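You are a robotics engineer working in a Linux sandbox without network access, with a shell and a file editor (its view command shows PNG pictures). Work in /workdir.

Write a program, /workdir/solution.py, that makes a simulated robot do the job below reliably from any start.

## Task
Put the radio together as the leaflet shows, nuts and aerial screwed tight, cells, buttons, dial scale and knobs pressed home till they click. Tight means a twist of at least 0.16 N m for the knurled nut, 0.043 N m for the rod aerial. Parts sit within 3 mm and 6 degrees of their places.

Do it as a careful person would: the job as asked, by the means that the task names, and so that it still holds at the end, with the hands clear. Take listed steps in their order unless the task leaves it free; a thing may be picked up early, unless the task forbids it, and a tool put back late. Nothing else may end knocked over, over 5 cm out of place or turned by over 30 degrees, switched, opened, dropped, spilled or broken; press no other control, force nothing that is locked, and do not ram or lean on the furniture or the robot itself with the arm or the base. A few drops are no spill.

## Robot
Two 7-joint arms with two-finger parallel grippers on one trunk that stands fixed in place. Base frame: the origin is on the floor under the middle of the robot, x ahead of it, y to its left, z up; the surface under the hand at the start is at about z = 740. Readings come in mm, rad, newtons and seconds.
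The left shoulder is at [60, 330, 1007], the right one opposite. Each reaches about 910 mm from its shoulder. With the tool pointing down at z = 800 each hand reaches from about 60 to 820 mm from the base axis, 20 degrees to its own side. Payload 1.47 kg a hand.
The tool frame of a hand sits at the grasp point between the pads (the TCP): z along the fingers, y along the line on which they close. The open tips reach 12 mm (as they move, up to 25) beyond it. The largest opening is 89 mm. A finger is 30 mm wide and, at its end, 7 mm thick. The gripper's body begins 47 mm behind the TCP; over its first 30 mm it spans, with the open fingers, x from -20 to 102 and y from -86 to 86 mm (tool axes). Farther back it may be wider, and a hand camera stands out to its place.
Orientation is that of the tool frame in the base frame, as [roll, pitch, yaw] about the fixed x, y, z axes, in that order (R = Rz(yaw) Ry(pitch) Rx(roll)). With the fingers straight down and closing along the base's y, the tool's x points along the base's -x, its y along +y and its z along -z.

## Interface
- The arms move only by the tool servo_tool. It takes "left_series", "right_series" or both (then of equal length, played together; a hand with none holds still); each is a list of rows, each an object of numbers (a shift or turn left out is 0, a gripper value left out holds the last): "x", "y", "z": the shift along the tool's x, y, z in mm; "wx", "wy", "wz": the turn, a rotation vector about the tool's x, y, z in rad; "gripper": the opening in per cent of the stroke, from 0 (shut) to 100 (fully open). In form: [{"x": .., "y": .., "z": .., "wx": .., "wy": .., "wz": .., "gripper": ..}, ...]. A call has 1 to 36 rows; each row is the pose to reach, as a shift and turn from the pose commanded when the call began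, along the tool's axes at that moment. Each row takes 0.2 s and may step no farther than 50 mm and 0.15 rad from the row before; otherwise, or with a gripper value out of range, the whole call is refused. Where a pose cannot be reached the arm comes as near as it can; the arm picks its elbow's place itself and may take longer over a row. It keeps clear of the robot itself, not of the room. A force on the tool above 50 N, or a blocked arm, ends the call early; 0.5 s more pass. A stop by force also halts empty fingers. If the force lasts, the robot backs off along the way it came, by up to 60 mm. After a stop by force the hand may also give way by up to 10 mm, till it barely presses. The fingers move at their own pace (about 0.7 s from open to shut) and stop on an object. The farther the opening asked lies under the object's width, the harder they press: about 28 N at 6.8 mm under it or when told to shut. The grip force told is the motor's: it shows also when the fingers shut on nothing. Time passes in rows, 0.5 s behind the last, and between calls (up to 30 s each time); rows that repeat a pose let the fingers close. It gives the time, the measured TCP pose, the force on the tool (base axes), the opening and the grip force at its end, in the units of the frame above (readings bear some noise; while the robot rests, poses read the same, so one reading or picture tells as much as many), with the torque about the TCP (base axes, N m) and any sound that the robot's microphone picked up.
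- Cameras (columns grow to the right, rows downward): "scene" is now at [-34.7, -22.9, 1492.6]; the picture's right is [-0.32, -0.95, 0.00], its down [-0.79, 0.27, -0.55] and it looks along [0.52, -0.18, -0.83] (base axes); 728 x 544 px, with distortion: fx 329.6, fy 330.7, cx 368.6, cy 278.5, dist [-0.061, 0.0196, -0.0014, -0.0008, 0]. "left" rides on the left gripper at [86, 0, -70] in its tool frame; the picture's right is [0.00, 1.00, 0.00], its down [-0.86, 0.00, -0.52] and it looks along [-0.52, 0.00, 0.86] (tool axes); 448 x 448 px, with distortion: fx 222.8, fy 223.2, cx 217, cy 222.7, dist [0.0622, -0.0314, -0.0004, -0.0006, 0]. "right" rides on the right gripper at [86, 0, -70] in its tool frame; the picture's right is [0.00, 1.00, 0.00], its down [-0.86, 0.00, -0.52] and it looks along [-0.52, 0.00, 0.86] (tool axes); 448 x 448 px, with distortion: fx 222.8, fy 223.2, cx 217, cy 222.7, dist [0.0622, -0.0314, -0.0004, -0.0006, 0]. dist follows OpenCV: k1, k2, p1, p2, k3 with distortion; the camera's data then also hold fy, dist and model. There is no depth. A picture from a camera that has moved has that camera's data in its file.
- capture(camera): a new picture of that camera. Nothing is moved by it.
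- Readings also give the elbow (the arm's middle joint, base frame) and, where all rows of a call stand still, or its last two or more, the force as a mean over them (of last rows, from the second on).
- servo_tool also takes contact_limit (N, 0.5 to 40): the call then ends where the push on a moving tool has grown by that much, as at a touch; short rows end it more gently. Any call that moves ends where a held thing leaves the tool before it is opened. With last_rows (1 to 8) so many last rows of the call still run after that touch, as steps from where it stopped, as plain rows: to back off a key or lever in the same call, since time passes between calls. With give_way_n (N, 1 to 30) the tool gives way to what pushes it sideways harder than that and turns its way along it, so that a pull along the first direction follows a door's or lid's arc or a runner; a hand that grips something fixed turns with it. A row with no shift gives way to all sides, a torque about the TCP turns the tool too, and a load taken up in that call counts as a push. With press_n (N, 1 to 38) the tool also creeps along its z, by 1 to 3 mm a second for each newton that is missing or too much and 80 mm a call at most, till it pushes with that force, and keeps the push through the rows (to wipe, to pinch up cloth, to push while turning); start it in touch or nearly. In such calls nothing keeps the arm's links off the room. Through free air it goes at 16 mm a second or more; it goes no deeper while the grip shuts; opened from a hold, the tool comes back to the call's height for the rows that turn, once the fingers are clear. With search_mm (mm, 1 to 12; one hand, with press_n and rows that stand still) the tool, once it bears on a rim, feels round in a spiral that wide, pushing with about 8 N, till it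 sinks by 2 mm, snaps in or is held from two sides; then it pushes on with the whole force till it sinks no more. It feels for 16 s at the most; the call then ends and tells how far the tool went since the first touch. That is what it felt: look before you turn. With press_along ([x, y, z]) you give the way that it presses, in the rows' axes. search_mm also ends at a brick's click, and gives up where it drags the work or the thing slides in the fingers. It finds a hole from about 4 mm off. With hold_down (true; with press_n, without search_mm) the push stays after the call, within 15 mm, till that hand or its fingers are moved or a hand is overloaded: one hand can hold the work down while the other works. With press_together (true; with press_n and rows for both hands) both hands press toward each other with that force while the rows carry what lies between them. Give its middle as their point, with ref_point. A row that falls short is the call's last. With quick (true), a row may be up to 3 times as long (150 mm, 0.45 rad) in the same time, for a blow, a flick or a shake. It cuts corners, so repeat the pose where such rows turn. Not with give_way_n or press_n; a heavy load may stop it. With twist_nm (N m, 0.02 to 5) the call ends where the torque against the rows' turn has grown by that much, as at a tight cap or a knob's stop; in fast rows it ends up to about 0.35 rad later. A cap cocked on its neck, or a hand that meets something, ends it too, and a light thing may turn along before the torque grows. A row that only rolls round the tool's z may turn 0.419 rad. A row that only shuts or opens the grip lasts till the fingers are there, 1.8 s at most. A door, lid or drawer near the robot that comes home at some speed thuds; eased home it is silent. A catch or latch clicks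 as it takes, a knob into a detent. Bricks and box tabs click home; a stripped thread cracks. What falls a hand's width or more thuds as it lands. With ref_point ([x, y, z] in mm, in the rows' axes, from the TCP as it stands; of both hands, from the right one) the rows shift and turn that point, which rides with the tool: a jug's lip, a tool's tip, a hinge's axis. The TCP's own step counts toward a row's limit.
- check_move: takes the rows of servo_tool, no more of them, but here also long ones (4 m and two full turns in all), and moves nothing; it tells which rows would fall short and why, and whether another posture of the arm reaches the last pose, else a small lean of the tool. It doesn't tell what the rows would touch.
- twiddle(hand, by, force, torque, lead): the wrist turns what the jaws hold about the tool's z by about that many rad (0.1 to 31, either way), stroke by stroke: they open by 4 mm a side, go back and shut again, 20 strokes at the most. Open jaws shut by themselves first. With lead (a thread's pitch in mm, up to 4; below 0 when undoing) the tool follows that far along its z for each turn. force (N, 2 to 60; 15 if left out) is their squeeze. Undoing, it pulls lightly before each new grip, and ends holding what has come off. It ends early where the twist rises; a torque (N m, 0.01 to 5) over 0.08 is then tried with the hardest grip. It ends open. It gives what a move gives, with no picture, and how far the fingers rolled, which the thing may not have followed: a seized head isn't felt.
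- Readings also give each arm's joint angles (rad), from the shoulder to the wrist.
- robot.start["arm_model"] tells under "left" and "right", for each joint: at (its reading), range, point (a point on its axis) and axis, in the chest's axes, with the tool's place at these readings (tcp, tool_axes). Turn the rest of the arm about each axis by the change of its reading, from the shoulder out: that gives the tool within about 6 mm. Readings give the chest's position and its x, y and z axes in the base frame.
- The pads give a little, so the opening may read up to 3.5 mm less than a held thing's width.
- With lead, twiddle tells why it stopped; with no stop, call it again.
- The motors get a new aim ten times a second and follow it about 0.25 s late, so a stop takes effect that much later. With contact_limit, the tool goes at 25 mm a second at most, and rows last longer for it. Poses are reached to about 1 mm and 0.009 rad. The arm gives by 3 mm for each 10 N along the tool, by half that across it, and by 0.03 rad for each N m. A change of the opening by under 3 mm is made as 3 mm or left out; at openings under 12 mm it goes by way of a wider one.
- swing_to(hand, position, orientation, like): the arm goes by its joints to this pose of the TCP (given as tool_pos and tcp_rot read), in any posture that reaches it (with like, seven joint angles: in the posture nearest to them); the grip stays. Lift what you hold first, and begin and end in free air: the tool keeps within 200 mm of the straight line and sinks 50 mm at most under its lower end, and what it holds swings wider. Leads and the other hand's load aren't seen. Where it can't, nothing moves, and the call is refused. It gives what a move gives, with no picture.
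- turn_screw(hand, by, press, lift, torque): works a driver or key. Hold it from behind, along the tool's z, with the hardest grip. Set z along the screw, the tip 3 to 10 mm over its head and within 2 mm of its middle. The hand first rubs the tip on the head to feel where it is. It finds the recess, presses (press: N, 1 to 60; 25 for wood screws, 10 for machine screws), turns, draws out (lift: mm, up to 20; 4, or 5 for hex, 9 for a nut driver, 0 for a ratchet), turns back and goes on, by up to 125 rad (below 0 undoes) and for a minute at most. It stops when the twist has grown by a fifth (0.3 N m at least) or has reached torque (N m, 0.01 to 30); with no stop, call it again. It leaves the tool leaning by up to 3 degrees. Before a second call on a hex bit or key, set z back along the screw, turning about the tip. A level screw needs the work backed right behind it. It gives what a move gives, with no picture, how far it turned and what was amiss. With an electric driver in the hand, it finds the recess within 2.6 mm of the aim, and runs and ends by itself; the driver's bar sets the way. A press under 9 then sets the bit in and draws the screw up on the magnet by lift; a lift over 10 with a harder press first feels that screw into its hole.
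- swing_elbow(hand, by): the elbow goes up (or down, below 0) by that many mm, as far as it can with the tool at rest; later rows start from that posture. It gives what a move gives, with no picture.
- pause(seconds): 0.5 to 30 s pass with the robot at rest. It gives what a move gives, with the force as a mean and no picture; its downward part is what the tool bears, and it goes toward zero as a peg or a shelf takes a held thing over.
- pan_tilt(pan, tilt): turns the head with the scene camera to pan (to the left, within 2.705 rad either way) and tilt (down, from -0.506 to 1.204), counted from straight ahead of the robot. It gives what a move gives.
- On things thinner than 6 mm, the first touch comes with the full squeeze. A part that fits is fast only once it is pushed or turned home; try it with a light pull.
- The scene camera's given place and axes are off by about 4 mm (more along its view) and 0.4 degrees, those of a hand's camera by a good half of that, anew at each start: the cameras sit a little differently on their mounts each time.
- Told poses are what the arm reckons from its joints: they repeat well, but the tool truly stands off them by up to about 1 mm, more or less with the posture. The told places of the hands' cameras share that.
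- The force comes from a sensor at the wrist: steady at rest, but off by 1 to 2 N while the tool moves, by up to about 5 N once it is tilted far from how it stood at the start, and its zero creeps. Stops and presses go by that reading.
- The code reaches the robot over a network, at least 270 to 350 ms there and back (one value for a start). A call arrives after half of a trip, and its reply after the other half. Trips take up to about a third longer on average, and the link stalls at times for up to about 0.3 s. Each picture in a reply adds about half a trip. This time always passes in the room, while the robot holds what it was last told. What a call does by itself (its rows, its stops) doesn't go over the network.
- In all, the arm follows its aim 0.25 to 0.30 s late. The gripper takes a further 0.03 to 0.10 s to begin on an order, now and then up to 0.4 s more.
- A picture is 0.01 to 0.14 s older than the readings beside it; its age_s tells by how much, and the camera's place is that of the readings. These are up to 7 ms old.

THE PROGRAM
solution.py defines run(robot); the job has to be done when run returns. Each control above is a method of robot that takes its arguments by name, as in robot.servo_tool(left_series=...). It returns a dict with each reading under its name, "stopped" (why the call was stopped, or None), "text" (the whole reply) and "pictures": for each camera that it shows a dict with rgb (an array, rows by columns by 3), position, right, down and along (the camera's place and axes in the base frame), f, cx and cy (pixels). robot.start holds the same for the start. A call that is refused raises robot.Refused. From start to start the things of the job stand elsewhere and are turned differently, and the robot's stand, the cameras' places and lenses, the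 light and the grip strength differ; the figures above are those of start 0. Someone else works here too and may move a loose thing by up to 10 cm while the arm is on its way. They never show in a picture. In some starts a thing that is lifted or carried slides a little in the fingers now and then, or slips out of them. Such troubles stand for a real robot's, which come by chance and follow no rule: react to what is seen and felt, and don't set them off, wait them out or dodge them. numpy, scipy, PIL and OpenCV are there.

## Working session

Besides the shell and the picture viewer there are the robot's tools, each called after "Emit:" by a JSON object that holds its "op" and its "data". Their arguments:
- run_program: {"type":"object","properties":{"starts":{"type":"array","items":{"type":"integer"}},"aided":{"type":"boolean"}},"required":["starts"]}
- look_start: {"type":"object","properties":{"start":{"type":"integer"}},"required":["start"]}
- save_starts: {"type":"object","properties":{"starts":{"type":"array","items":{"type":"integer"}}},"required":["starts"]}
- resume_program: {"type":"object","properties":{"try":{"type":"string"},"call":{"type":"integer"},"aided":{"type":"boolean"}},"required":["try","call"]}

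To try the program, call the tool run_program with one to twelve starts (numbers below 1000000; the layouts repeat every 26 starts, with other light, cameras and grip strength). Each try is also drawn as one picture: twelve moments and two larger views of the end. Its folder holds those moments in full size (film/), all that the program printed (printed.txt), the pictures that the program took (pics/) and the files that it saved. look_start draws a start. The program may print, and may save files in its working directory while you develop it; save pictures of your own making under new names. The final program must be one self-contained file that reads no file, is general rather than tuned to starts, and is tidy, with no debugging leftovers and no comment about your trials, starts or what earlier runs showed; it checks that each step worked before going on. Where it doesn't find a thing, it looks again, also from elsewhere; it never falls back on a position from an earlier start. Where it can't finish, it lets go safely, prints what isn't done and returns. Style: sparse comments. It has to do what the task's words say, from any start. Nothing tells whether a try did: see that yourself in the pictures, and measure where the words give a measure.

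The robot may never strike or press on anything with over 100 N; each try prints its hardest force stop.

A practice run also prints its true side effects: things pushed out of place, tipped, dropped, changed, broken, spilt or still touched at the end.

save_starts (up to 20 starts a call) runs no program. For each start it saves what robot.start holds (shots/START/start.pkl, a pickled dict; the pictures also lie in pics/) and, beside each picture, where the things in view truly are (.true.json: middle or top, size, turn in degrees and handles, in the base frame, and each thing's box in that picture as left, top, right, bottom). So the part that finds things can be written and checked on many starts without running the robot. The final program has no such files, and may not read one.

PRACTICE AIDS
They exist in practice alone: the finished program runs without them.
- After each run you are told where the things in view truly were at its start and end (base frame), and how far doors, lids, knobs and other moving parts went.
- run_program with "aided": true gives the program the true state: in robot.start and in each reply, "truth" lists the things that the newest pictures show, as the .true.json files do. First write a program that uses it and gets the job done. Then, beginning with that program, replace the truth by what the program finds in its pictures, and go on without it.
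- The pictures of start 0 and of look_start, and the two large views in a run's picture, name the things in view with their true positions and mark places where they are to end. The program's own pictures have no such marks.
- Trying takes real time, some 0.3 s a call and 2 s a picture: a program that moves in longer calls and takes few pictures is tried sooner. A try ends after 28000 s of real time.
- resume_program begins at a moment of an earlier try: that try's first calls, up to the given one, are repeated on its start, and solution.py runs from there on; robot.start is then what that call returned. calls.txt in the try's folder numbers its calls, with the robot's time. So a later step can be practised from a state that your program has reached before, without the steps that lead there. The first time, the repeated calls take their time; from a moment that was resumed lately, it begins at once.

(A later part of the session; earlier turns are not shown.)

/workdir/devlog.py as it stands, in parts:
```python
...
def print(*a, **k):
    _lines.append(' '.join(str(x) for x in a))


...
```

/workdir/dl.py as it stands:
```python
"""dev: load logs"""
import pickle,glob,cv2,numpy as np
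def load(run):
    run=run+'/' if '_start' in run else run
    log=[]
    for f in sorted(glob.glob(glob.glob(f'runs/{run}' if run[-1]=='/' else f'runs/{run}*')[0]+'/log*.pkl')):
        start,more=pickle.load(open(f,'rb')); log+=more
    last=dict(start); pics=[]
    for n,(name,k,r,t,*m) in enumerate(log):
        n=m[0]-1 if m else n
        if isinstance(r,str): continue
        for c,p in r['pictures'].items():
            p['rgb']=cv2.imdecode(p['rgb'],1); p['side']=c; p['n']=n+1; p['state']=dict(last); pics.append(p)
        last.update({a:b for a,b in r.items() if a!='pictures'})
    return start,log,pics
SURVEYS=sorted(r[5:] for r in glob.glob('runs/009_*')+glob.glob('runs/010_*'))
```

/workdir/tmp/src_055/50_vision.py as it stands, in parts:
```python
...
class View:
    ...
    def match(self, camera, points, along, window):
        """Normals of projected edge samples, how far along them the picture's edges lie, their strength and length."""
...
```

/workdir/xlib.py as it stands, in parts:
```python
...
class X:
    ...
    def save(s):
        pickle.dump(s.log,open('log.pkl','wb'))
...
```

Emit:
{"op": "run_program", "data": {"starts": [124,125,126,127,128,129,130,131,132]}}

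```text
start 124: the program ran to its end; ended at 1692 s after 727 calls; force stops 0; side effects: none; picture: runs/056_start124/film.png
truly, at the start (base frame, mm): radio chassis middle [439.0, -325.0, 796.0], turned 38.0 degrees; transformer middle [366.0, -11.0, 751.0], turned -158.0 degrees; square speaker middle [541.0, -171.0, 758.0], turned -164.0 degrees; amplifier board middle [654.0, -13.0, 783.0], turned -90.0 degrees; tuner board middle [655.0, -89.0, 778.0], turned -90.0 degrees; ferrite rod middle [476.0, 106.0, 754.0], turned -68.0 degrees; radio cabinet middle [642.0, -558.0, 784.0], turned -173.0 degrees; control panel middle [431.0, -566.0, 750.0], turned 72.0 degrees; carrying handle middle [647.0, -275.0, 758.0], turned -87.0 degrees; radio cell middle [559.0, 200.0, 753.0], turned 12.0 degrees; radio cell middle [374.0, -175.0, 753.0], turned -120.0 degrees; radio cell middle [697.0, -299.0, 753.0], turned -120.0 degrees; knurled nut middle [390.0, 72.0, 746.0], turned -141.0 degrees; knurled nut middle [376.0, -66.0, 746.0], turned 165.0 degrees; red band button middle [415.0, -84.0, 746.0], turned 164.0 degrees; yellow band button middle [711.0, -100.0, 746.0], turned -105.0 degrees
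truly, at the end (base frame, mm): radio chassis middle [438.0, -324.0, 796.0], turned 37.0 degrees; radio cabinet middle [438.0, -324.0, 790.0], turned 37.0 degrees; control panel middle [438.0, -324.0, 839.0], turned 37.0 degrees; carrying handle middle [438.0, -324.0, 856.0], turned -143.0 degrees; knurled nut middle [497.0, -278.0, 848.0], turned 161.0 degrees; knurled nut middle [378.0, -369.0, 848.0], turned 91.0 degrees; red band button middle [378.0, -333.0, 845.0], turned 71.0 degrees; yellow band button middle [398.0, -318.0, 845.0], turned 52.0 degrees; blue band button middle [419.0, -302.0, 845.0], turned -51.0 degrees; volume knob middle [408.0, -382.0, 847.0], turned -64.0 degrees; tuning knob middle [503.0, -309.0, 847.0], turned 44.0 degrees; dial scale middle [455.0, -346.0, 850.0], turned 37.0 degrees; rod aerial middle [456.0, -274.0, 895.0], turned -92.0 degrees; battery carton middle [455.0, 518.0, 748.0], turned -95.0 degrees; brown return box right front ear middle [438.0, 615.0, 741.0], turned to -0.0 degrees (shut 90.0, open 0.0); earphone case middle [580.0, 513.0, 750.0], turned -90.0 degrees
truly, parts that move: brown return box right front ear turns from 90 (shut) to 0 (open) degrees: -0 at the start, -0 to -0 on the way, -0 at the end
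blue button: the blue button has slipped out of the left hand
The radio is put together.

start 125: the program ran to its end; ended at 1741 s after 766 calls; force stops 0; side effects: none; picture: runs/056_start125/film.png
truly, at the start (base frame, mm): radio chassis middle [490.0, -260.0, 796.0], turned 179.0 degrees; transformer middle [702.0, -76.0, 755.0], turned -146.0 degrees; square speaker middle [369.0, -89.0, 750.0], turned -161.0 degrees; amplifier board middle [654.0, -13.0, 783.0], turned -90.0 degrees; tuner board middle [655.0, -89.0, 778.0], turned -90.0 degrees; ferrite rod middle [822.0, 122.0, 746.0], turned -176.0 degrees; radio cabinet middle [670.0, -639.0, 784.0], turned -72.0 degrees; control panel middle [432.0, -587.0, 750.0], turned 5.0 degrees; carrying handle middle [626.0, -321.0, 758.0], turned -88.0 degrees; radio cell middle [363.0, -4.0, 753.0], turned -83.0 degrees; radio cell middle [589.0, 212.0, 753.0], turned 94.0 degrees; radio cell middle [490.0, -385.0, 753.0], turned -174.0 degrees; knurled nut middle [638.0, 109.0, 754.0], turned -55.0 degrees; knurled nut middle [390.0, -394.0, 746.0], turned 103.0 degrees; red band button middle [634.0, 68.0, 754.0], turned 21.0 degrees; yellow band button middle [364.0, -187.0, 746.0], turned 80.0 degrees
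truly, at the end (base frame, mm): radio chassis middle [487.0, -260.0, 796.0], turned 179.0 degrees; radio cabinet middle [488.0, -259.0, 790.0], turned 179.0 degrees; control panel middle [487.0, -259.0, 839.0], turned 179.0 degrees; carrying handle middle [487.0, -260.0, 856.0], turned -1.0 degrees; knurled nut middle [412.0, -258.0, 848.0], turned -161.0 degrees; knurled nut middle [562.0, -261.0, 848.0], turned 96.0 degrees; red band button middle [541.0, -289.0, 845.0], turned 118.0 degrees; yellow band button middle [515.0, -289.0, 845.0], turned 72.0 degrees; blue band button middle [489.0, -288.0, 845.0], turned 70.0 degrees; volume knob middle [548.0, -233.0, 847.0], turned -40.0 degrees; tuning knob middle [428.0, -230.0, 847.0], turned 179.0 degrees; dial scale middle [488.0, -231.0, 850.0], turned 179.0 degrees; rod aerial middle [443.0, -287.0, 895.0], turned -101.0 degrees; battery carton middle [455.0, 518.0, 748.0], turned -95.0 degrees; brown return box right front ear middle [438.0, 615.0, 741.0], turned to -0.0 degrees (shut 90.0, open 0.0); earphone case middle [580.0, 513.0, 750.0], turned -90.0 degrees
truly, parts that move: brown return box right front ear turns from 90 (shut) to 0 (open) degrees: -0 at the start, -0 to -0 on the way, -0 at the end
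The radio is put together.

start 126: the program ran to its end; ended at 1645 s after 697 calls; force stops 0; side effects: none; picture: runs/056_start126/film.png
truly, at the start (base frame, mm): radio chassis middle [561.0, -285.0, 796.0], turned -92.0 degrees; transformer middle [478.0, -128.0, 759.0], turned 164.0 degrees; square speaker middle [841.0, 80.0, 750.0], turned 65.0 degrees; amplifier board middle [654.0, -13.0, 783.0], turned -90.0 degrees; tuner board middle [655.0, -89.0, 778.0], turned -90.0 degrees; ferrite rod middle [713.0, 198.0, 746.0], turned -7.0 degrees; radio cabinet middle [721.0, -552.0, 784.0], turned 158.0 degrees; control panel middle [436.0, -506.0, 750.0], turned 79.0 degrees; carrying handle middle [720.0, -139.0, 758.0], turned 90.0 degrees; radio cell middle [670.0, -323.0, 753.0], turned 99.0 degrees; radio cell middle [298.0, -264.0, 753.0], turned 92.0 degrees; radio cell middle [312.0, 1.0, 753.0], turned -175.0 degrees; knurled nut middle [729.0, 88.0, 746.0], turned 8.0 degrees; knurled nut middle [435.0, -252.0, 746.0], turned -51.0 degrees; red band button middle [478.0, -267.0, 746.0], turned -14.0 degrees; yellow band button middle [479.0, -221.0, 746.0], turned 32.0 degrees
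truly, at the end (base frame, mm): radio chassis middle [558.0, -290.0, 796.0], turned -94.0 degrees; radio cabinet middle [558.0, -290.0, 790.0], turned -94.0 degrees; control panel middle [558.0, -290.0, 839.0], turned -94.0 degrees; carrying handle middle [559.0, -291.0, 856.0], turned 86.0 degrees; knurled nut middle [553.0, -365.0, 848.0], turned -97.0 degrees; knurled nut middle [563.0, -215.0, 848.0], turned -92.0 degrees; red band button middle [591.0, -238.0, 845.0], turned 171.0 degrees; volume knob middle [535.0, -228.0, 847.0], turned 91.0 degrees; tuning knob middle [526.0, -348.0, 847.0], turned 151.0 degrees; dial scale middle [530.0, -288.0, 850.0], turned -94.0 degrees; rod aerial middle [584.0, -336.0, 895.0], turned -104.0 degrees; battery carton middle [455.0, 518.0, 748.0], turned -95.0 degrees; brown return box right front ear middle [438.0, 615.0, 741.0], turned to -0.0 degrees (shut 90.0, open 0.0); earphone case middle [580.0, 513.0, 750.0], turned -90.0 degrees; brown return box right side middle [528.0, 615.0, 741.0], turned to 0.0 degrees (shut 90.0, open 0.0); brown return box inner wall middle [390.0, 728.0, 741.0], turned to 0.0 degrees (shut 90.0, open 0.0)
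truly, parts that move: brown return box right front ear turns from 90 (shut) to 0 (open) degrees: -0 at the start, -0 to -0 on the way, -0 at the end; brown return box right side turns from 90 (shut) to 0 (open) degrees: 0 at the start, 0 to 0 on the way, 0 at the end; brown return box inner wall turns from 90 (shut) to 0 (open) degrees: 0 at the start, 0 to 0 on the way, 0 at the end
The radio is put together.

start 127: the program ran to its end; ended at 1968 s after 1383 calls; force stops 0; side effects: none; picture: runs/056_start127/film.png
truly, at the start (base frame, mm): radio chassis middle [548.0, -310.0, 796.0], turned -89.0 degrees; transformer middle [411.0, -165.0, 751.0], turned -37.0 degrees; square speaker middle [496.0, -35.0, 757.0], turned 53.0 degrees; amplifier board middle [704.0, -13.0, 783.0], turned -90.0 degrees; tuner board middle [705.0, -89.0, 778.0], turned -90.0 degrees; ferrite rod middle [701.0, 181.0, 746.0], turned -49.0 degrees; radio cabinet middle [654.0, -517.0, 784.0], turned 109.0 degrees; control panel middle [403.0, -504.0, 750.0], turned 26.0 degrees; carrying handle middle [669.0, -303.0, 758.0], turned -107.0 degrees; radio cell middle [642.0, -129.0, 761.0], turned 10.0 degrees; radio cell middle [351.0, -65.0, 753.0], turned 16.0 degrees; radio cell middle [850.0, 65.0, 753.0], turned -99.0 degrees; knurled nut middle [747.0, -365.0, 746.0], turned 67.0 degrees; knurled nut middle [610.0, 34.0, 754.0], turned 160.0 degrees; red band button middle [595.0, -192.0, 746.0], turned 121.0 degrees; yellow band button middle [441.0, 123.0, 746.0], turned 2.0 degrees
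truly, at the end (base frame, mm): radio chassis middle [548.0, -308.0, 796.0], turned -89.0 degrees; transformer middle [549.0, -266.0, 762.0], turned -89.0 degrees; square speaker middle [523.0, -270.0, 780.0], turned 1.0 degrees; amplifier board middle [541.0, -346.0, 786.0], turned -89.0 degrees; tuner board middle [516.0, -349.0, 781.0], turned -89.0 degrees; ferrite rod middle [574.0, -307.0, 797.0], turned 91.0 degrees; radio cabinet middle [549.0, -308.0, 790.0], turned -89.0 degrees; control panel middle [451.0, -662.0, 750.0], turned -30.0 degrees; carrying handle middle [669.0, -303.0, 758.0], turned -107.0 degrees; radio cell middle [572.0, -255.0, 764.0], turned -89.0 degrees; radio cell middle [573.0, -308.0, 764.0], turned -90.0 degrees; knurled nut middle [747.0, -365.0, 746.0], turned 67.0 degrees; knurled nut middle [608.0, 34.0, 754.0], turned 160.0 degrees; red band button middle [595.0, -192.0, 746.0], turned 121.0 degrees; yellow band button middle [441.0, 123.0, 746.0], turned 2.0 degrees; blue band button middle [472.0, -235.0, 746.0], turned -129.0 degrees
panel: the panel does not go in
panel: the panel does not go in
panel: the panel does not go in
panel: the panel does not go in
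panel: the panel does not go in
panel: the panel does not go in
panel: the panel does not go in
panel: the panel does not go in
panel: the panel does not go in
panel: the panel does not go in
panel: the panel does not go in
panel: the panel does not go in
the panel could not be fitted
Not done: panel, handle, nut, nut, red button, yellow button, blue button, dial scale, volume knob, tuning knob, aerial

start 128: the program ran to its end; ended at 1759 s after 771 calls; force stops 0; side effects: none; picture: runs/056_start128/film.png
truly, at the start (base frame, mm): radio chassis middle [447.0, -328.0, 796.0], turned -10.0 degrees; transformer middle [660.0, 136.0, 751.0], turned 37.0 degrees; square speaker middle [575.0, -169.0, 758.0], turned 109.0 degrees; amplifier board middle [654.0, -63.0, 783.0], turned -90.0 degrees; tuner board middle [655.0, -139.0, 778.0], turned -90.0 degrees; ferrite rod middle [360.0, -222.0, 746.0], turned 20.0 degrees; radio cabinet middle [639.0, -585.0, 784.0], turned -85.0 degrees; control panel middle [468.0, -589.0, 750.0], turned -123.0 degrees; carrying handle middle [656.0, -373.0, 758.0], turned 85.0 degrees; radio cell middle [589.0, 66.0, 761.0], turned 32.0 degrees; radio cell middle [374.0, -52.0, 753.0], turned -20.0 degrees; radio cell middle [755.0, -29.0, 753.0], turned -111.0 degrees; knurled nut middle [596.0, -421.0, 746.0], turned 8.0 degrees; knurled nut middle [361.0, -416.0, 746.0], turned 1.0 degrees; red band button middle [835.0, -128.0, 746.0], turned 97.0 degrees; yellow band button middle [384.0, 144.0, 746.0], turned -116.0 degrees
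truly, at the end (base frame, mm): radio chassis middle [444.0, -326.0, 796.0], turned -10.0 degrees; square speaker middle [403.0, -344.0, 780.0], turned -100.0 degrees; amplifier board middle [480.0, -340.0, 786.0], turned -10.0 degrees; tuner board middle [478.0, -365.0, 781.0], turned -10.0 degrees; ferrite rod middle [449.0, -301.0, 797.0], turned -10.0 degrees; radio cabinet middle [444.0, -326.0, 790.0], turned -10.0 degrees; control panel middle [445.0, -326.0, 839.0], turned -10.0 degrees; carrying handle middle [444.0, -326.0, 856.0], turned -10.0 degrees; radio cell middle [448.0, -301.0, 764.0], turned -10.0 degrees; radio cell middle [396.0, -292.0, 764.0], turned -10.0 degrees; radio cell middle [501.0, -310.0, 764.0], turned -10.0 degrees; knurled nut middle [518.0, -339.0, 848.0], turned -12.0 degrees; knurled nut middle [370.0, -313.0, 848.0], turned 63.0 degrees; red band button middle [396.0, -289.0, 845.0], turned -2.0 degrees; yellow band button middle [422.0, -293.0, 845.0], turned -94.0 degrees; blue band button middle [448.0, -298.0, 845.0], turned 62.0 degrees
tuner: the tuner has slipped out of the right hand
cell: the cell has slipped out of the right hand
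blue button: the fingers found 0.0 mm, not the blue button
The radio is put together.

start 129: the program ran to its end; ended at 1775 s after 783 calls; force stops 0; side effects: none; picture: runs/056_start129/film.png
truly, at the start (base frame, mm): radio chassis middle [542.0, -290.0, 796.0], turned 98.0 degrees; transformer middle [551.0, 18.0, 759.0], turned 142.0 degrees; square speaker middle [832.0, 93.0, 750.0], turned -45.0 degrees; amplifier board middle [654.0, -13.0, 783.0], turned -90.0 degrees; tuner board middle [655.0, -89.0, 778.0], turned -90.0 degrees; ferrite rod middle [403.0, -251.0, 746.0], turned -41.0 degrees; radio cabinet middle [756.0, -553.0, 784.0], turned 33.0 degrees; control panel middle [466.0, -598.0, 750.0], turned 125.0 degrees; carrying handle middle [638.0, -348.0, 758.0], turned -87.0 degrees; radio cell middle [724.0, -214.0, 753.0], turned 147.0 degrees; radio cell middle [392.0, 81.0, 753.0], turned 58.0 degrees; radio cell middle [476.0, -4.0, 761.0], turned -63.0 degrees; knurled nut middle [491.0, 126.0, 750.0], turned 96.0 degrees; knurled nut middle [376.0, -330.0, 746.0], turned -69.0 degrees; red band button middle [370.0, -68.0, 746.0], turned 100.0 degrees; yellow band button middle [728.0, 121.0, 746.0], turned 160.0 degrees
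truly, at the end (base frame, mm): radio chassis middle [547.0, -284.0, 796.0], turned 95.0 degrees; radio cabinet middle [547.0, -284.0, 790.0], turned 95.0 degrees; control panel middle [546.0, -284.0, 839.0], turned 95.0 degrees; carrying handle middle [547.0, -284.0, 856.0], turned -85.0 degrees; knurled nut middle [540.0, -210.0, 848.0], turned -157.0 degrees; knurled nut middle [554.0, -359.0, 848.0], turned -83.0 degrees; red band button middle [523.0, -340.0, 845.0], turned 59.0 degrees; yellow band button middle [520.0, -314.0, 845.0], turned 107.0 degrees; blue band button middle [518.0, -289.0, 845.0], turned 101.0 degrees; volume knob middle [580.0, -341.0, 847.0], turned -67.0 degrees; tuning knob middle [569.0, -222.0, 847.0], turned -163.0 degrees; dial scale middle [574.0, -281.0, 850.0], turned 96.0 degrees; rod aerial middle [514.0, -243.0, 895.0], turned -91.0 degrees; battery carton middle [455.0, 518.0, 748.0], turned -95.0 degrees; earphone case middle [580.0, 513.0, 750.0], turned -90.0 degrees
The radio is put together.

start 130: the program ran to its end; ended at 1812 s after 780 calls; force stops 0; side effects: none; picture: runs/056_start130/film.png
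truly, at the start (base frame, mm): radio chassis middle [556.0, -286.0, 796.0], turned -90.0 degrees; transformer middle [701.0, 112.0, 755.0], turned -24.0 degrees; square speaker middle [278.0, -59.0, 750.0], turned -140.0 degrees; amplifier board middle [654.0, -13.0, 783.0], turned -90.0 degrees; tuner board middle [655.0, -89.0, 778.0], turned -90.0 degrees; ferrite rod middle [534.0, 65.0, 754.0], turned -90.0 degrees; radio cabinet middle [683.0, -544.0, 784.0], turned -123.0 degrees; control panel middle [489.0, -553.0, 750.0], turned 86.0 degrees; carrying handle middle [645.0, -295.0, 758.0], turned -90.0 degrees; radio cell middle [759.0, 71.0, 753.0], turned 39.0 degrees; radio cell middle [374.0, 96.0, 753.0], turned 59.0 degrees; radio cell middle [620.0, 113.0, 761.0], turned -40.0 degrees; knurled nut middle [711.0, -270.0, 746.0], turned 161.0 degrees; knurled nut middle [405.0, -104.0, 746.0], turned 156.0 degrees; red band button middle [602.0, -67.0, 754.0], turned -171.0 degrees; yellow band button middle [708.0, -129.0, 746.0], turned -19.0 degrees
truly, at the end (base frame, mm): radio chassis middle [551.0, -283.0, 796.0], turned -91.0 degrees; radio cabinet middle [551.0, -283.0, 790.0], turned -91.0 degrees; control panel middle [551.0, -283.0, 839.0], turned -91.0 degrees; carrying handle middle [552.0, -284.0, 856.0], turned -91.0 degrees; knurled nut middle [552.0, -208.0, 848.0], turned 144.0 degrees; knurled nut middle [551.0, -358.0, 848.0], turned 108.0 degrees; red band button middle [581.0, -229.0, 845.0], turned 135.0 degrees; volume knob middle [524.0, -223.0, 847.0], turned -75.0 degrees; tuning knob middle [523.0, -343.0, 847.0], turned -173.0 degrees; dial scale middle [523.0, -283.0, 850.0], turned -91.0 degrees; rod aerial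 middle [580.0, -327.0, 895.0], turned 105.0 degrees; battery carton middle [455.0, 518.0, 748.0], turned -95.0 degrees; brown return box right front ear middle [438.0, 615.0, 741.0], turned to -0.0 degrees (shut 90.0, open 0.0); earphone case middle [580.0, 513.0, 750.0], turned -90.0 degrees; brown return box right side middle [528.0, 615.0, 741.0], turned to 0.0 degrees (shut 90.0, open 0.0); brown return box inner wall middle [390.0, 728.0, 741.0], turned to 0.0 degrees (shut 90.0, open 0.0)
truly, parts that move: brown return box right front ear turns from 90 (shut) to 0 (open) degrees: -0 at the start, -0 to -0 on the way, -0 at the end; brown return box right side turns from 90 (shut) to 0 (open) degrees: 0 at the start, 0 to 0 on the way, 0 at the end; brown return box inner wall turns from 90 (shut) to 0 (open) degrees: 0 at the start, 0 to 0 on the way, 0 at the end
transformer: the transformer has slipped out of the right hand
speaker: the speaker has slipped out of the left hand
The radio is put together.

start 131: the program ran to its end; ended at 1575 s after 668 calls; force stops 0; side effects: none; picture: runs/056_start131/film.png
truly, at the start (base frame, mm): radio chassis middle [440.0, -455.0, 796.0], turned -162.0 degrees; transformer middle [705.0, -51.0, 751.0], turned 3.0 degrees; square speaker middle [755.0, 3.0, 750.0], turned 37.0 degrees; amplifier board middle [654.0, -113.0, 783.0], turned -90.0 degrees; tuner board middle [655.0, -189.0, 778.0], turned -90.0 degrees; ferrite rod middle [739.0, -244.0, 746.0], turned -79.0 degrees; radio cabinet middle [657.0, -698.0, 784.0], turned -41.0 degrees; control panel middle [382.0, -668.0, 750.0], turned -138.0 degrees; carrying handle middle [654.0, -407.0, 758.0], turned -94.0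 degrees; radio cell middle [335.0, -75.0, 753.0], turned -140.0 degrees; radio cell middle [606.0, -231.0, 761.0], turned 173.0 degrees; radio cell middle [593.0, 103.0, 753.0], turned -7.0 degrees; knurled nut middle [704.0, -118.0, 746.0], turned 39.0 degrees; knurled nut middle [476.0, 52.0, 746.0], turned 94.0 degrees; red band button middle [330.0, -8.0, 746.0], turned 137.0 degrees; yellow band button middle [515.0, -11.0, 754.0], turned -126.0 degrees
truly, at the end (base frame, mm): radio chassis middle [438.0, -455.0, 796.0], turned -164.0 degrees; square speaker middle [468.0, -420.0, 780.0], turned 106.0 degrees; amplifier board middle [399.0, -458.0, 786.0], turned -164.0 degrees; radio cabinet middle [437.0, -455.0, 790.0], turned -164.0 degrees; control panel middle [437.0, -455.0, 839.0], turned -164.0 degrees; carrying handle middle [437.0, -455.0, 856.0], turned 16.0 degrees; knurled nut middle [510.0, -434.0, 848.0], turned -162.0 degrees; knurled nut middle [365.0, -475.0, 848.0], turned 16.0 degrees; red band button middle [497.0, -468.0, 845.0], turned 20.0 degrees; yellow band button middle [472.0, -475.0, 845.0], turned 126.0 degrees; blue band button middle [447.0, -483.0, 845.0], turned 84.0 degrees; volume knob middle [487.0, -412.0, 847.0], turned 2.0 degrees; tuning knob middle [372.0, -445.0, 847.0], turned -27.0 degrees; dial scale middle [429.0, -428.0, 850.0], turned -164.0 degrees; rod aerial middle [403.0, -495.0, 895.0], turned -102.0 degrees; battery carton middle [455.0, 418.0, 748.0], turned -95.0 degrees
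The radio is put together.

start 132: the program ran to its end; ended at 1645 s after 701 calls; force stops 0; side effects: none; picture: runs/056_start132/film.png
truly, at the start (base frame, mm): radio chassis middle [501.0, -410.0, 796.0], turned -136.0 degrees; transformer middle [425.0, -288.0, 751.0], turned -162.0 degrees; square speaker middle [738.0, 26.0, 750.0], turned 171.0 degrees; amplifier board middle [654.0, -63.0, 783.0], turned -90.0 degrees; tuner board middle [655.0, -139.0, 778.0], turned -90.0 degrees; ferrite rod middle [590.0, -97.0, 754.0], turned 123.0 degrees; radio cabinet middle [764.0, -614.0, 784.0], turned -153.0 degrees; control panel middle [515.0, -677.0, 750.0], turned -174.0 degrees; carrying handle middle [648.0, -429.0, 758.0], turned -97.0 degrees; radio cell middle [572.0, 57.0, 761.0], turned 12.0 degrees; radio cell middle [537.0, 142.0, 753.0], turned -81.0 degrees; radio cell middle [704.0, 109.0, 753.0], turned -43.0 degrees; knurled nut middle [713.0, -351.0, 746.0], turned -113.0 degrees; knurled nut middle [329.0, -208.0, 746.0], turned 90.0 degrees; red band button middle [602.0, -186.0, 754.0], turned 52.0 degrees; yellow band button middle [691.0, -238.0, 746.0], turned 46.0 degrees
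truly, at the end (base frame, mm): radio chassis middle [495.0, -409.0, 796.0], turned -138.0 degrees; square speaker middle [507.0, -365.0, 780.0], turned 42.0 degrees; amplifier board middle [461.0, -429.0, 786.0], turned -138.0 degrees; radio cabinet middle [495.0, -409.0, 790.0], turned -138.0 degrees; control panel middle [495.0, -409.0, 839.0], turned -138.0 degrees; carrying handle middle [495.0, -409.0, 856.0], turned 42.0 degrees; radio cell middle [472.0, -463.0, 764.0], turned -138.0 degrees; knurled nut middle [551.0, -358.0, 848.0], turned -174.0 degrees; knurled nut middle [439.0, -459.0, 848.0], turned 38.0 degrees; red band button middle [555.0, -394.0, 845.0], turned -9.0 degrees; blue band button middle [516.0, -429.0, 845.0], turned -168.0 degrees; volume knob middle [521.0, -348.0, 847.0], turned 46.0 degrees; tuning knob middle [432.0, -428.0, 847.0], turned -46.0 degrees; dial scale middle [477.0, -388.0, 850.0], turned -138.0 degrees; rod aerial middle [482.0, -460.0, 895.0], turned -121.0 degrees; battery carton middle [455.0, 468.0, 748.0], turned -95.0 degrees
transformer: the transformer has slipped out of the right hand
The radio is put together.
```

View /workdir/runs/056_start127/film.png

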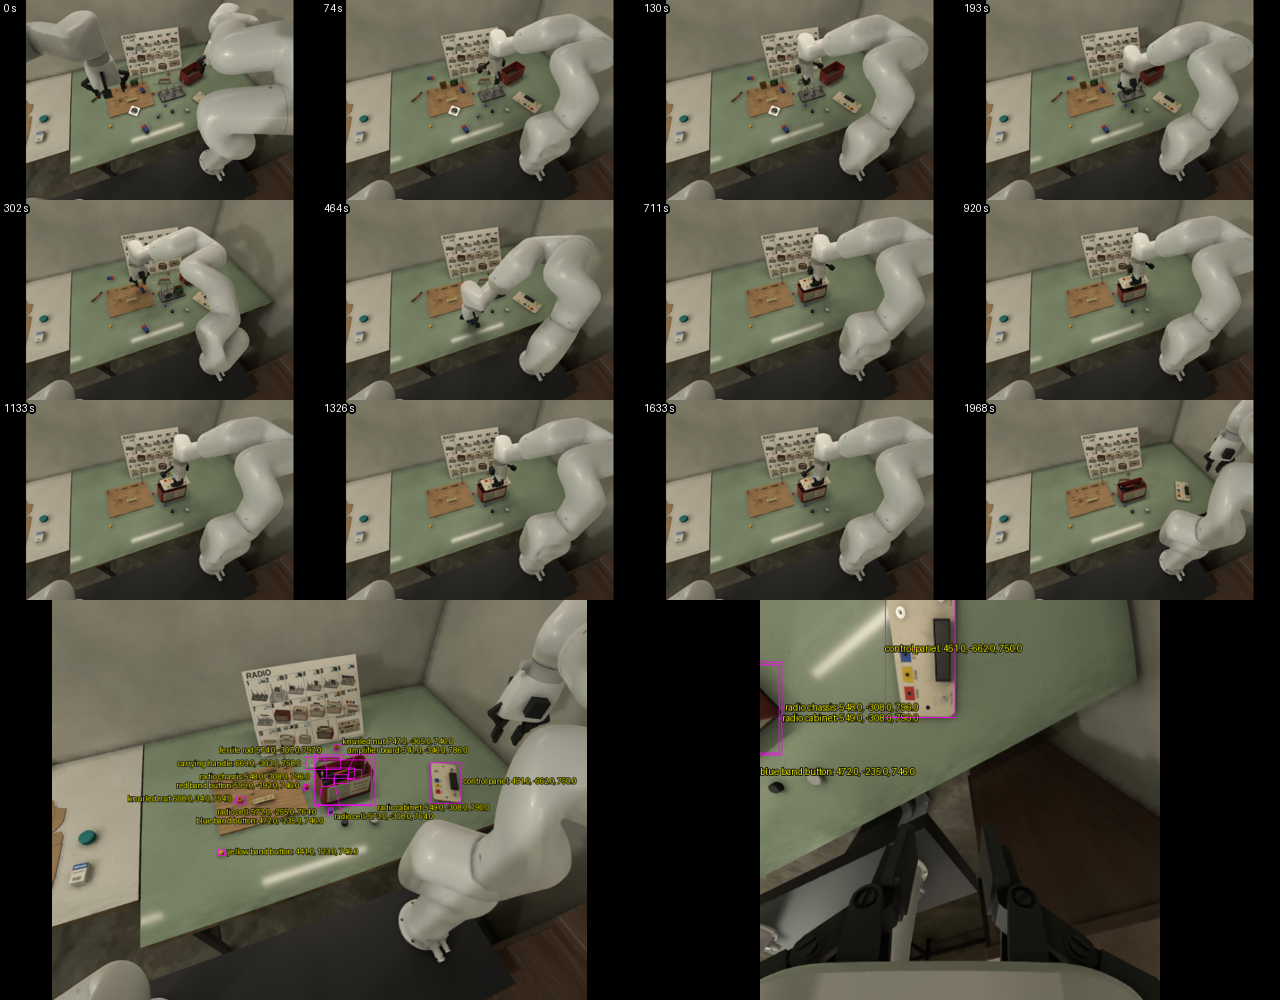

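```bash
cd /workdir; ls runs/056_start127; ls runs/056_start127/pics | wc -l; grep -n "" runs/056_start127/calls.txt | sed -n 300,420p | cut -c1-260
```

```text
calls.txt
film
film.png
pics
printed.txt
solution.py
506
300:300 558.1 s capture
301:301 560.5 s servo_tool
302:302 560.9 s capture
303:303 562.2 s servo_tool
304:304 564.2 s servo_tool
305:305 565.8 s servo_tool
306:306 567.3 s servo_tool
307:307 569.1 s servo_tool
308:308 574.5 s servo_tool
309:309 576.0 s swing_to
310:310 577.1 s servo_tool
311:311 577.4 s capture
312:312 578.7 s servo_tool
313:313 581.9 s servo_tool
314:314 582.2 s capture
315:315 583.8 s servo_tool
316:316 584.8 s servo_tool
317:317 587.4 s servo_tool
318:318 588.9 s servo_tool
319:319 590.7 s servo_tool
320:320 591.0 s capture
321:321 593.2 s swing_to
322:322 593.5 s capture
323:323 596.3 s servo_tool
324:324 599.8 s swing_to
325:325 600.1 s capture
326:326 601.7 s servo_tool
327:327 602.0 s capture
328:328 604.4 s servo_tool
329:329 606.5 s servo_tool
330:330 608.2 s servo_tool
331:331 609.9 s servo_tool
332:332 612.5 s servo_tool
333:333 616.4 s swing_to
334:334 617.5 s servo_tool
335:335 617.8 s capture
336:336 619.7 s servo_tool
337:337 621.9 s servo_tool
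338:338 622.2 s capture
339:339 623.9 s servo_tool
340:340 631.9 s servo_tool
341:341 636.9 s servo_tool
342:342 638.2 s servo_tool
343:343 639.8 s servo_tool
344:344 640.1 s capture
345:345 641.8 s servo_tool
346:346 643.0 s servo_tool
347:347 644.8 s swing_to
348:348 646.1 s servo_tool
349:349 646.4 s capture
350:350 648.0 s servo_tool
351:351 648.4 s capture
352:352 650.2 s servo_tool
353:353 652.4 s servo_tool
354:354 653.8 s servo_tool
355:355 655.3 s servo_tool
356:356 657.2 s servo_tool
357:357 661.3 s swing_to
358:358 662.3 s servo_tool
359:359 662.6 s capture
360:360 664.8 s servo_tool
361:361 666.3 s servo_tool
362:362 666.6 s capture
363:363 668.1 s servo_tool
364:364 669.9 s servo_tool
365:365 671.0 s servo_tool
366:366 672.1 s servo_tool
367:367 672.4 s capture
368:368 673.9 s servo_tool
369:369 675.7 s servo_tool
370:370 676.7 s servo_tool
371:371 677.8 s servo_tool
372:372 678.0 s capture
373:373 680.0 s servo_tool
374:374 681.0 s servo_tool
375:375 682.8 s servo_tool
376:376 684.3 s servo_tool
377:377 685.4 s servo_tool
378:378 686.5 s servo_tool
379:379 686.8 s capture
380:380 688.3 s servo_tool
381:381 690.0 s servo_tool
382:382 691.0 s servo_tool
383:383 692.1 s servo_tool
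384:384 692.4 s capture
385:385 693.9 s servo_tool
386:386 695.0 s servo_tool
387:387 696.8 s servo_tool
388:388 697.9 s servo_tool
389:389 698.9 s servo_tool
390:390 699.2 s capture
391:391 700.7 s servo_tool
392:392 701.8 s servo_tool
393:393 703.5 s servo_tool
394:394 705.0 s servo_tool
395:395 706.1 s servo_tool
396:396 707.1 s servo_tool
397:397 707.5 s capture
398:398 709.0 s servo_tool
399:399 710.7 s servo_tool
400:400 712.2 s servo_tool
401:401 713.3 s servo_tool
402:402 714.3 s servo_tool
403:403 714.7 s capture
404:404 716.2 s servo_tool
405:405 717.9 s servo_tool
406:406 719.0 s servo_tool
407:407 720.0 s servo_tool
408:408 720.3 s capture
409:409 721.9 s servo_tool
410:410 723.0 s servo_tool
411:411 724.8 s servo_tool
412:412 725.9 s servo_tool
413:413 726.9 s servo_tool
414:414 727.2 s capture
415:415 728.8 s servo_tool
416:416 730.6 s servo_tool
417:417 732.1 s servo_tool
418:418 733.1 s servo_tool
419:419 734.2 s servo_tool
420:420 734.5 s capture
```

```bash
cd /workdir && ls runs/056_start127/pics | sed -n 120,200p | tr '\n' ' '; cat build.py; cat ov.py | head -50
```

```text
1145_right.png 1150_right.json 1150_right.png 1157_right.json 1157_right.png 115_right.json 115_right.png 1163_right.json 1163_right.png 1170_right.json 1170_right.png 1177_right.json 1177_right.png 1184_right.json 1184_right.png 1190_right.json 1190_right.png 1198_right.json 1198_right.png 1201_right.json 1201_right.png 1207_right.json 1207_right.png 120_right.json 120_right.png 1212_right.json 1212_right.png 1219_right.json 1219_right.png 1226_right.json 1226_right.png 1233_right.json 1233_right.png 1240_right.json 1240_right.png 1247_right.json 1247_right.png 1255_right.json 1255_right.png 1261_right.json 1261_right.png 1267_right.json 1267_right.png 126_right.json 126_right.png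 1281_right.json 1281_right.png 1284_right.json 1284_right.png 1286_right.json 1286_right.png 128_right.json 128_right.png 1294_right.json 1294_right.png 1297_right.json 1297_right.png 1303_right.json 1303_right.png 1308_right.json 1308_right.png 130_right.json 130_right.png 1314_right.json 1314_right.png 1322_right.json 1322_right.png 1328_right.json 1328_right.png 1335_right.json 1335_right.png 1340_right.json 1340_right.png 1347_right.json 1347_right.png 1353_right.json 1353_right.png 1359_right.json 1359_right.png 1367_right.json 1367_right.png """build.py final | build.py [until] [run state] [experiment file]"""
import sys,glob,pickle,zlib,base64
src=''.join(open(f).read() for f in sorted(glob.glob('src/*.py')))
a=sys.argv[1:]
if a[:1]==['final']:
    src=''.join(l for l in src.splitlines(True) if not l.rstrip().endswith('# dev'))
else:
    resume=None
    if len(a)>2 and a[1]!='-':
        run=sorted(glob.glob(f'runs/{a[1]}*'))[0]
        start,states=pickle.load(open(run+'/states.pkl','rb')); s=dict(states[a[2]],start=start,step=int(a[2].split('r')[0].rstrip('h')),again='r' in a[2])
        resume=base64.b64encode(zlib.compress(pickle.dumps(s))).decode(); print('resume',run,'call',s['n'])
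    src+=f'\n\nUNTIL = {a[0] if a else 99}\nRESUME = {resume!r}\n'+open('devlog.py').read()+(open(a[3]).read() if len(a)>3 else '')
open('solution.py','w').write(src); compile(src,'solution.py','exec')
"""ov.py run n[:kinds] ... : overlays of the believed poses (as of the next capture if +) on logged pictures"""
from dz import *
run=sys.argv[1]; ims=[]; size=int(sys.argv[2])
for a in sys.argv[3:]:
    n,*k=a.split(':'); w,arms,vs=replay(run,(int(n),)); v=vs[0]; kinds=k[0].split(',') if k else []
    ths=[t for t in w.besides() if any(t.kind.startswith(x) for x in kinds) and v.shows(t.middle,t.shape.radius)]
    ims.append(label(overlay(v,ths,size if ths else size/448,others=[t for t in w.besides() if t not in ths],whole=not ths,pad=14),n))
sheet(ims)
```

```bash
cd /workdir && python3 - <<'EOF'
from PIL import Image
import glob,re
R='runs/056_start127/pics/'
ns=sorted(int(re.match(r'\d+',f.split('/')[-1]).group()) for f in glob.glob(R+'*_right.png'))
print([n for n in ns if 330<n<520])
sel=[n for n in ns if 340<n][:6]
ims=[Image.open(R+f'{n:03d}_right.png').resize((640,640),Image.LANCZOS) for n in sel]
W=Image.new('RGB',(1920,1280))
for i,im in enumerate(ims): W.paste(im,((i%3)*640,(i//3)*640))
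W.save('tmp/a.png'); print(sel)
EOF
cat devlog.py; cat dz.py
```

```text
[342, 344, 354, 357, 363, 365, 368, 370, 379, 382, 389, 394, 396, 404, 407, 412, 418, 425, 430, 436, 443, 450, 455, 461, 467, 475, 478, 485, 492, 499, 506, 514]
[342, 344, 354, 357, 363, 365]


# ================================================================ development harness
import pickle as _pickle, time as _time, traceback as _tb, base64 as _b64, zlib as _zlib
np.set_printoptions(precision=2, suppress=True, linewidth=200)
_say, _lines = print, []


def print(*a, **k):
    _lines.append(' '.join(str(x) for x in a))


_KNOWN = ('clock', 'left_', 'right_', 'chest ', 'head pan')


class _Log:
    def __init__(s, robot, start, n):
        s._r, s.start, s.Refused, s.log, s.n, s.last = robot, start, robot.Refused, [], n, dict(robot.start)

    def __getattr__(s, name):
        def call(**k):
            t = _time.time(); s.n += 1
            try:
                r = getattr(s._r, name)(**k)
            except s.Refused as e:
                s.log.append((name, k, 'refused: ' + str(e), 0, s.n)); print(f'    [{s.n}] {name} REFUSED {e}'); raise
            q = {a: b for a, b in r.items() if a != 'pictures'}
            things = [(th.kind, th.pose, th.mounted) for th in JOB.world.things] if name == 'capture' and JOB else None
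            q['pictures'] = {c: {**{a: (cv2.imencode('.png', b)[1] if a == 'rgb' else b) for a, b in p.items()}, 'things': things, 'mount': getattr(JOB, c).mount if JOB and c != 'scene' else None} for c, p in r.get('pictures', {}).items()}
            s.log.append((name, k, q, _time.time() - t, s.n))
            if name == 'capture':
                print(f'    [{s.n}] capture', k['camera'])
            else:
                s.last.update(q)
                side = k.get('hand') or ('left' if 'left_series' in k else 'right')
                rows = k.get(side + '_series', [])
                extra = ' | '.join(l for l in r['text'].split('\n') if not l.startswith(_KNOWN) and 'joints allow' not in l)
                opts = {a: b for a, b in k.items() if a not in ('left_series', 'right_series', 'hand', 'position', 'orientation', 'like', 'press_along')}
                print(f'    [{s.n}] {r["clock"]} {name[:5]} {side[0]} {len(rows) or ""}', opts or '', f'g{rows[0]["gripper"] * .888:.0f}' if rows and 'gripper' in rows[0] else '',
                      r[side + '_tool_pos'], 'F', r[side + '_force'], 'w', r[side + '_gripper_width'], extra)
            return r
        return call


def _state(job):
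    things = job.world.things
    return dict(n=LOG.n, table=job.world.table, things=[(t.kind, t.pose, t.mounted, t.quality) for t in things], steps=[s.thing and things.index(s.thing) for s in job.steps],
                hands={h.side: dict(mount=h.mount, cast=h.cast, eyes=h.eyes[-40:], aim=h.aim, grip=h.grip, held_width=h.held_width, held=h.held and things.index(h.held)) for h in (job.left, job.right)},
                last={a: b for a, b in LOG.last.items() if a not in ('pictures', 'truth')})


JOB, STATES, _init, _do, _place, _run = None, {}, Job.__init__, Job.do, Job.place, run


def _new_init(self, robot):
    global JOB
    _init(self, robot); JOB = self


class _Stop(BaseException):
    pass


def _new_do(self, step):
    k = self.steps.index(step)
    STATES[str(k)] = _state(self)
    if k >= UNTIL:
        raise _Stop
    print(f'=== {k} {step.kind} at call {LOG.n}')
    return _do(self, step)


def _new_place(self, step):
    STATES.setdefault(f'{self.steps.index(step)}h', _state(self))
    return _place(self, step)


RECORDS, _look, _locate, _load, _radio = [], Hand.look, Job.locate, Job.sight_load, Job.sight_radio


def _new_look(self, target=None):
    view = _look(self, target); view.n = LOG.n
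    return view


def _record(how, thing, views):
    RECORDS.append((how, JOB.world.things.index(thing), [v.n for v in views], [(t.kind, t.pose, t.mounted) for t in JOB.world.things]))


def _new_locate(self, thing, views, *a, **k):
    r = _locate(self, thing, views, *a, **k)
    if r: _record('locate', thing, views)
    return r


def _new_load(self, hand, view):
    r = _load(self, hand, view); _record('load', hand.held, [view])
    return r


def _new_radio(self, base, views):
    r = _radio(self, base, views); _record('radio', base, views)
    return r


def _new_recover(self, step, attempt):
    STATES[f'{self.steps.index(step)}r{attempt}'] = _state(self)
    return _recover(self, step, attempt)


def _new_inspect(self, step):
    try:
        return _inspect(self, step)
    finally:
        RECORDS.append(('inspect', JOB.world.things.index(step.thing), [LOG.n], [(t.kind, t.pose, t.mounted) for t in JOB.world.things]))


_recover, Job.recover, _inspect, Job.inspect = Job.recover, _new_recover, Job.inspect, _new_inspect
Hand.look, Job.locate, Job.sight_load, Job.sight_radio = _new_look, _new_locate, _new_load, _new_radio
Job.__init__, Job.do, Job.place = _new_init, _new_do, _new_place


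def run(robot):
    global LOG
    t = _time.time(); c = _time.process_time()
    saved = RESUME and _pickle.loads(_zlib.decompress(_b64.b64decode(RESUME)))
    LOG = _Log(robot, {**saved['start'], **saved['last']} if saved else robot.start, saved['n'] if saved else 0)
    try:
        if saved:
            LOG.last = dict(LOG.start); LOG.start = saved['start']
            job = Job(LOG); things = job.world.things; job.world.table = saved.get('table', np.round(saved['things'][0][1][:2, 3] + (36, -263)))
            for th, (_, T, m, q) in zip(things, saved['things']):
                th.pose, th.mounted, th.quality = (None if T is None else pose(T[:3, 3], rot(rotvec(T[:3, :3])))), m, q
            if job.world.first('cabinet').mounted: job.world.close_up() if job.world.first('cabinet').pose is not None and not job.world.first('panel').mounted else setattr(job.world.first('chassis'), 'shape', shape_of('case'))
            for s, k in zip(job.steps, saved['steps']):
                s.thing = None if k is None else things[k]
            for s in job.steps:
                s.thing = s.thing or next(t for t in things if t.kind == s.kind and all(t is not o.thing for o in job.steps))
            for h in (job.left, job.right):
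                h.__dict__.update(saved['hands'][h.side]); h.held = None if h.held is None else things[h.held]; h.read(saved['last'])
            if 'experiment' in globals():
                experiment(job)
            else:
                if saved['again']: job.recover(job.steps[saved['step']], 1)
                for step in job.steps[saved['step']:]:
                    job.do(step)
                job.withdraw()
        else:
            _run(LOG)
    except _Stop:
        pass
    except Exception:
        print('\n'.join(l for l in _tb.format_exc().split('\n')[-14:] if '^^' not in l)); _say(_tb.format_exc()[-120:])
    finally:
        open('dev.txt', 'w').write('\n'.join(_lines) + '\n')
        _say(sum(s.done for s in JOB.steps), 'done;', ' / '.join(l[:70] for l in _lines if ': the ' in l[:20] and 'DROPPED' not in globals() or l.startswith('Not'))[:400], '; real', round(_time.time() - t), 'cpu', round(_time.process_time() - c), 'MB', __import__('resource').getrusage(0).ru_maxrss // 1024, 'calls', LOG.n, 'in calls', round(sum(l[3] for l in LOG.log)))
        for k in range(0, len(LOG.log) + 1, 400):
            _pickle.dump(({a: b for a, b in LOG.start.items() if a != 'pictures'}, LOG.log[k:k + 400]), open(f'log{k // 400 or ""}.pkl', 'wb'))
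        _pickle.dump(RECORDS, open('records.pkl', 'wb'))
        _pickle.dump(({a: b for a, b in LOG.start.items() if a != 'pictures'}, STATES), open('states.pkl', 'wb'))
"""dev: load the sources and logs"""
import time,json,sys,glob,pickle
for _f in sorted(glob.glob('src/*.py')): exec(compile(open(_f).read(),_f,'exec'))
import dl
from PIL import Image
np.set_printoptions(precision=2,suppress=True,linewidth=200)
class FakeRobot:
    class Refused(Exception): pass
    def __init__(s,start): s.start=start
def views_of(run,sel=None):
    start,log,pics=dl.load(run); r=FakeRobot(start); arms={s:Arm(r,s) for s in ('left','right')}; vs=[]
    for p in pics[:sel]:
        if p['side']=='scene': continue
        a=arms[p['side']]; a.read(p['state']); v=View(a,p); v.n=p['n']; vs.append(v)
    return arms,vs
NAMES={'radio chassis':'chassis','transformer':'transformer','square speaker':'speaker','amplifier board':'amplifier','tuner board':'tuner','ferrite rod':'rod','radio cabinet':'cabinet','control panel':'panel','carrying handle':'handle','radio cell':'cell','knurled nut':'nut','red band button':'red button','yellow band button':'yellow button','blue band button':'blue button'}
def truth(s):
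    out=[]
    for c in ('scene','right','left'):
        for t in json.load(open(f'shots/{s%26}/pics/000_{c}.true.json'))['things']:
            k=(NAMES.get(t['name'],t['name']),tuple(t['centre']),t['yaw'],t['tilt'])
            if k not in out: out.append(k)
    return out
def truth_things(s,flat=True):
    out=[]
    for kind,c,yaw,tilt in truth(s):
        if flat and abs(tilt-(90 if kind=='speaker' else 0))>3.5: continue
        th=Thing(kind); R=turn(Z,yaw); th.pose=pose(c)@R@pose(-th.shape.middle); out.append(th)
    return out
def overlay(v,things,s=3,gain=1.2,pad=8,others=(),whole=False,rotate=False):
    u=[v.project(apply(t.pose,t.shape.edge[v.visible_edges(t.shape,t.pose,[o for o in (*things,*others) if o is not t])])) for t in things]
    u=np.concatenate(u) if u else np.zeros((0,2))
    if whole or not len(u): a,b=np.array([0,0]),np.array([448,400])
    else: a=np.maximum(u.min(0).astype(int)-pad,0); b=np.minimum(u.max(0).astype(int)+pad,448)
    if s>20: s=s/max(b-a)
    im=cv2.resize(v.rgb[a[1]:b[1],a[0]:b[0]],None,fx=s,fy=s,interpolation=cv2.INTER_CUBIC); im=np.clip(im*gain,0,255).astype(np.uint8)
    for q in ((u-a+.5)*s-.5): cv2.circle(im,tuple(np.round(q*16).astype(int).tolist()),int(min(12,4+3*s)),(0,255,255),-1,cv2.LINE_AA,4)
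    return im[::-1,::-1] if rotate else im
def sheet(ims,out='tmp/a.png',width=1800):
    x=y=h=0;W=np.zeros((6000,width,3),np.uint8)
    for im in ims:
        im=im[:,:width]
        if x+im.shape[1]>width: x=0;y+=h+2;h=0
        W[y:y+im.shape[0],x:x+im.shape[1]]=im; x+=im.shape[1]+2;h=max(h,im.shape[0])
    Image.fromarray(W[:y+h]).save(out)
def label(im,text):
    im=np.ascontiguousarray(im); cv2.putText(im,str(text),(2,12),0,.42,(255,0,255),1,cv2.LINE_AA); return im
def replay(run,ns):
    """views with the world and mount as they were when each was taken"""
    start,log,pics=dl.load(run); r=FakeRobot(start); w=World(); arms={s:Hand(r,s,w) for s in('left','right')}; vs=[]
    arms['left'].other,arms['right'].other=arms['right'],arms['left']
    for p in pics:
        a=arms[p['side']]
        if p['n'] in ns or a.cast is None:
            a.read(p['state']); v=View(a,p); v.n=p['n']
            if p['n'] in ns:
                vs.append(v); a.mount=p['mount']
                for t,(k,T,m) in zip(w.things,p['things']): t.pose,t.mounted=T,m
                if w.things[0].pose is not None: w.table=w.things[0].pose[:2,3]+(36,-263)
                if w.things[2].mounted and w.things[2].pose is None: w.things[4].shape=shape_of('case')
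    return w,arms,vs
def restore(run,key):
    start,states=pickle.load(open(f'runs/{run}/states.pkl','rb')); s=states[key]; job=Job(FakeRobot(start)); things=job.world.things; job.world.table=s['table']
    for th,(_,T,m,q) in zip(things,s['things']): th.pose,th.mounted,th.quality=T,m,q
    if job.world.first('cabinet').mounted: job.world.first('chassis').shape=shape_of('case')
    for st,k in zip(job.steps,s['steps']): st.thing=things[k]
    for h in job.hands: h.__dict__.update(s['hands'][h.side]); h.held=None if h.held is None else things[h.held]; h.read(s['last'])
    return job
```

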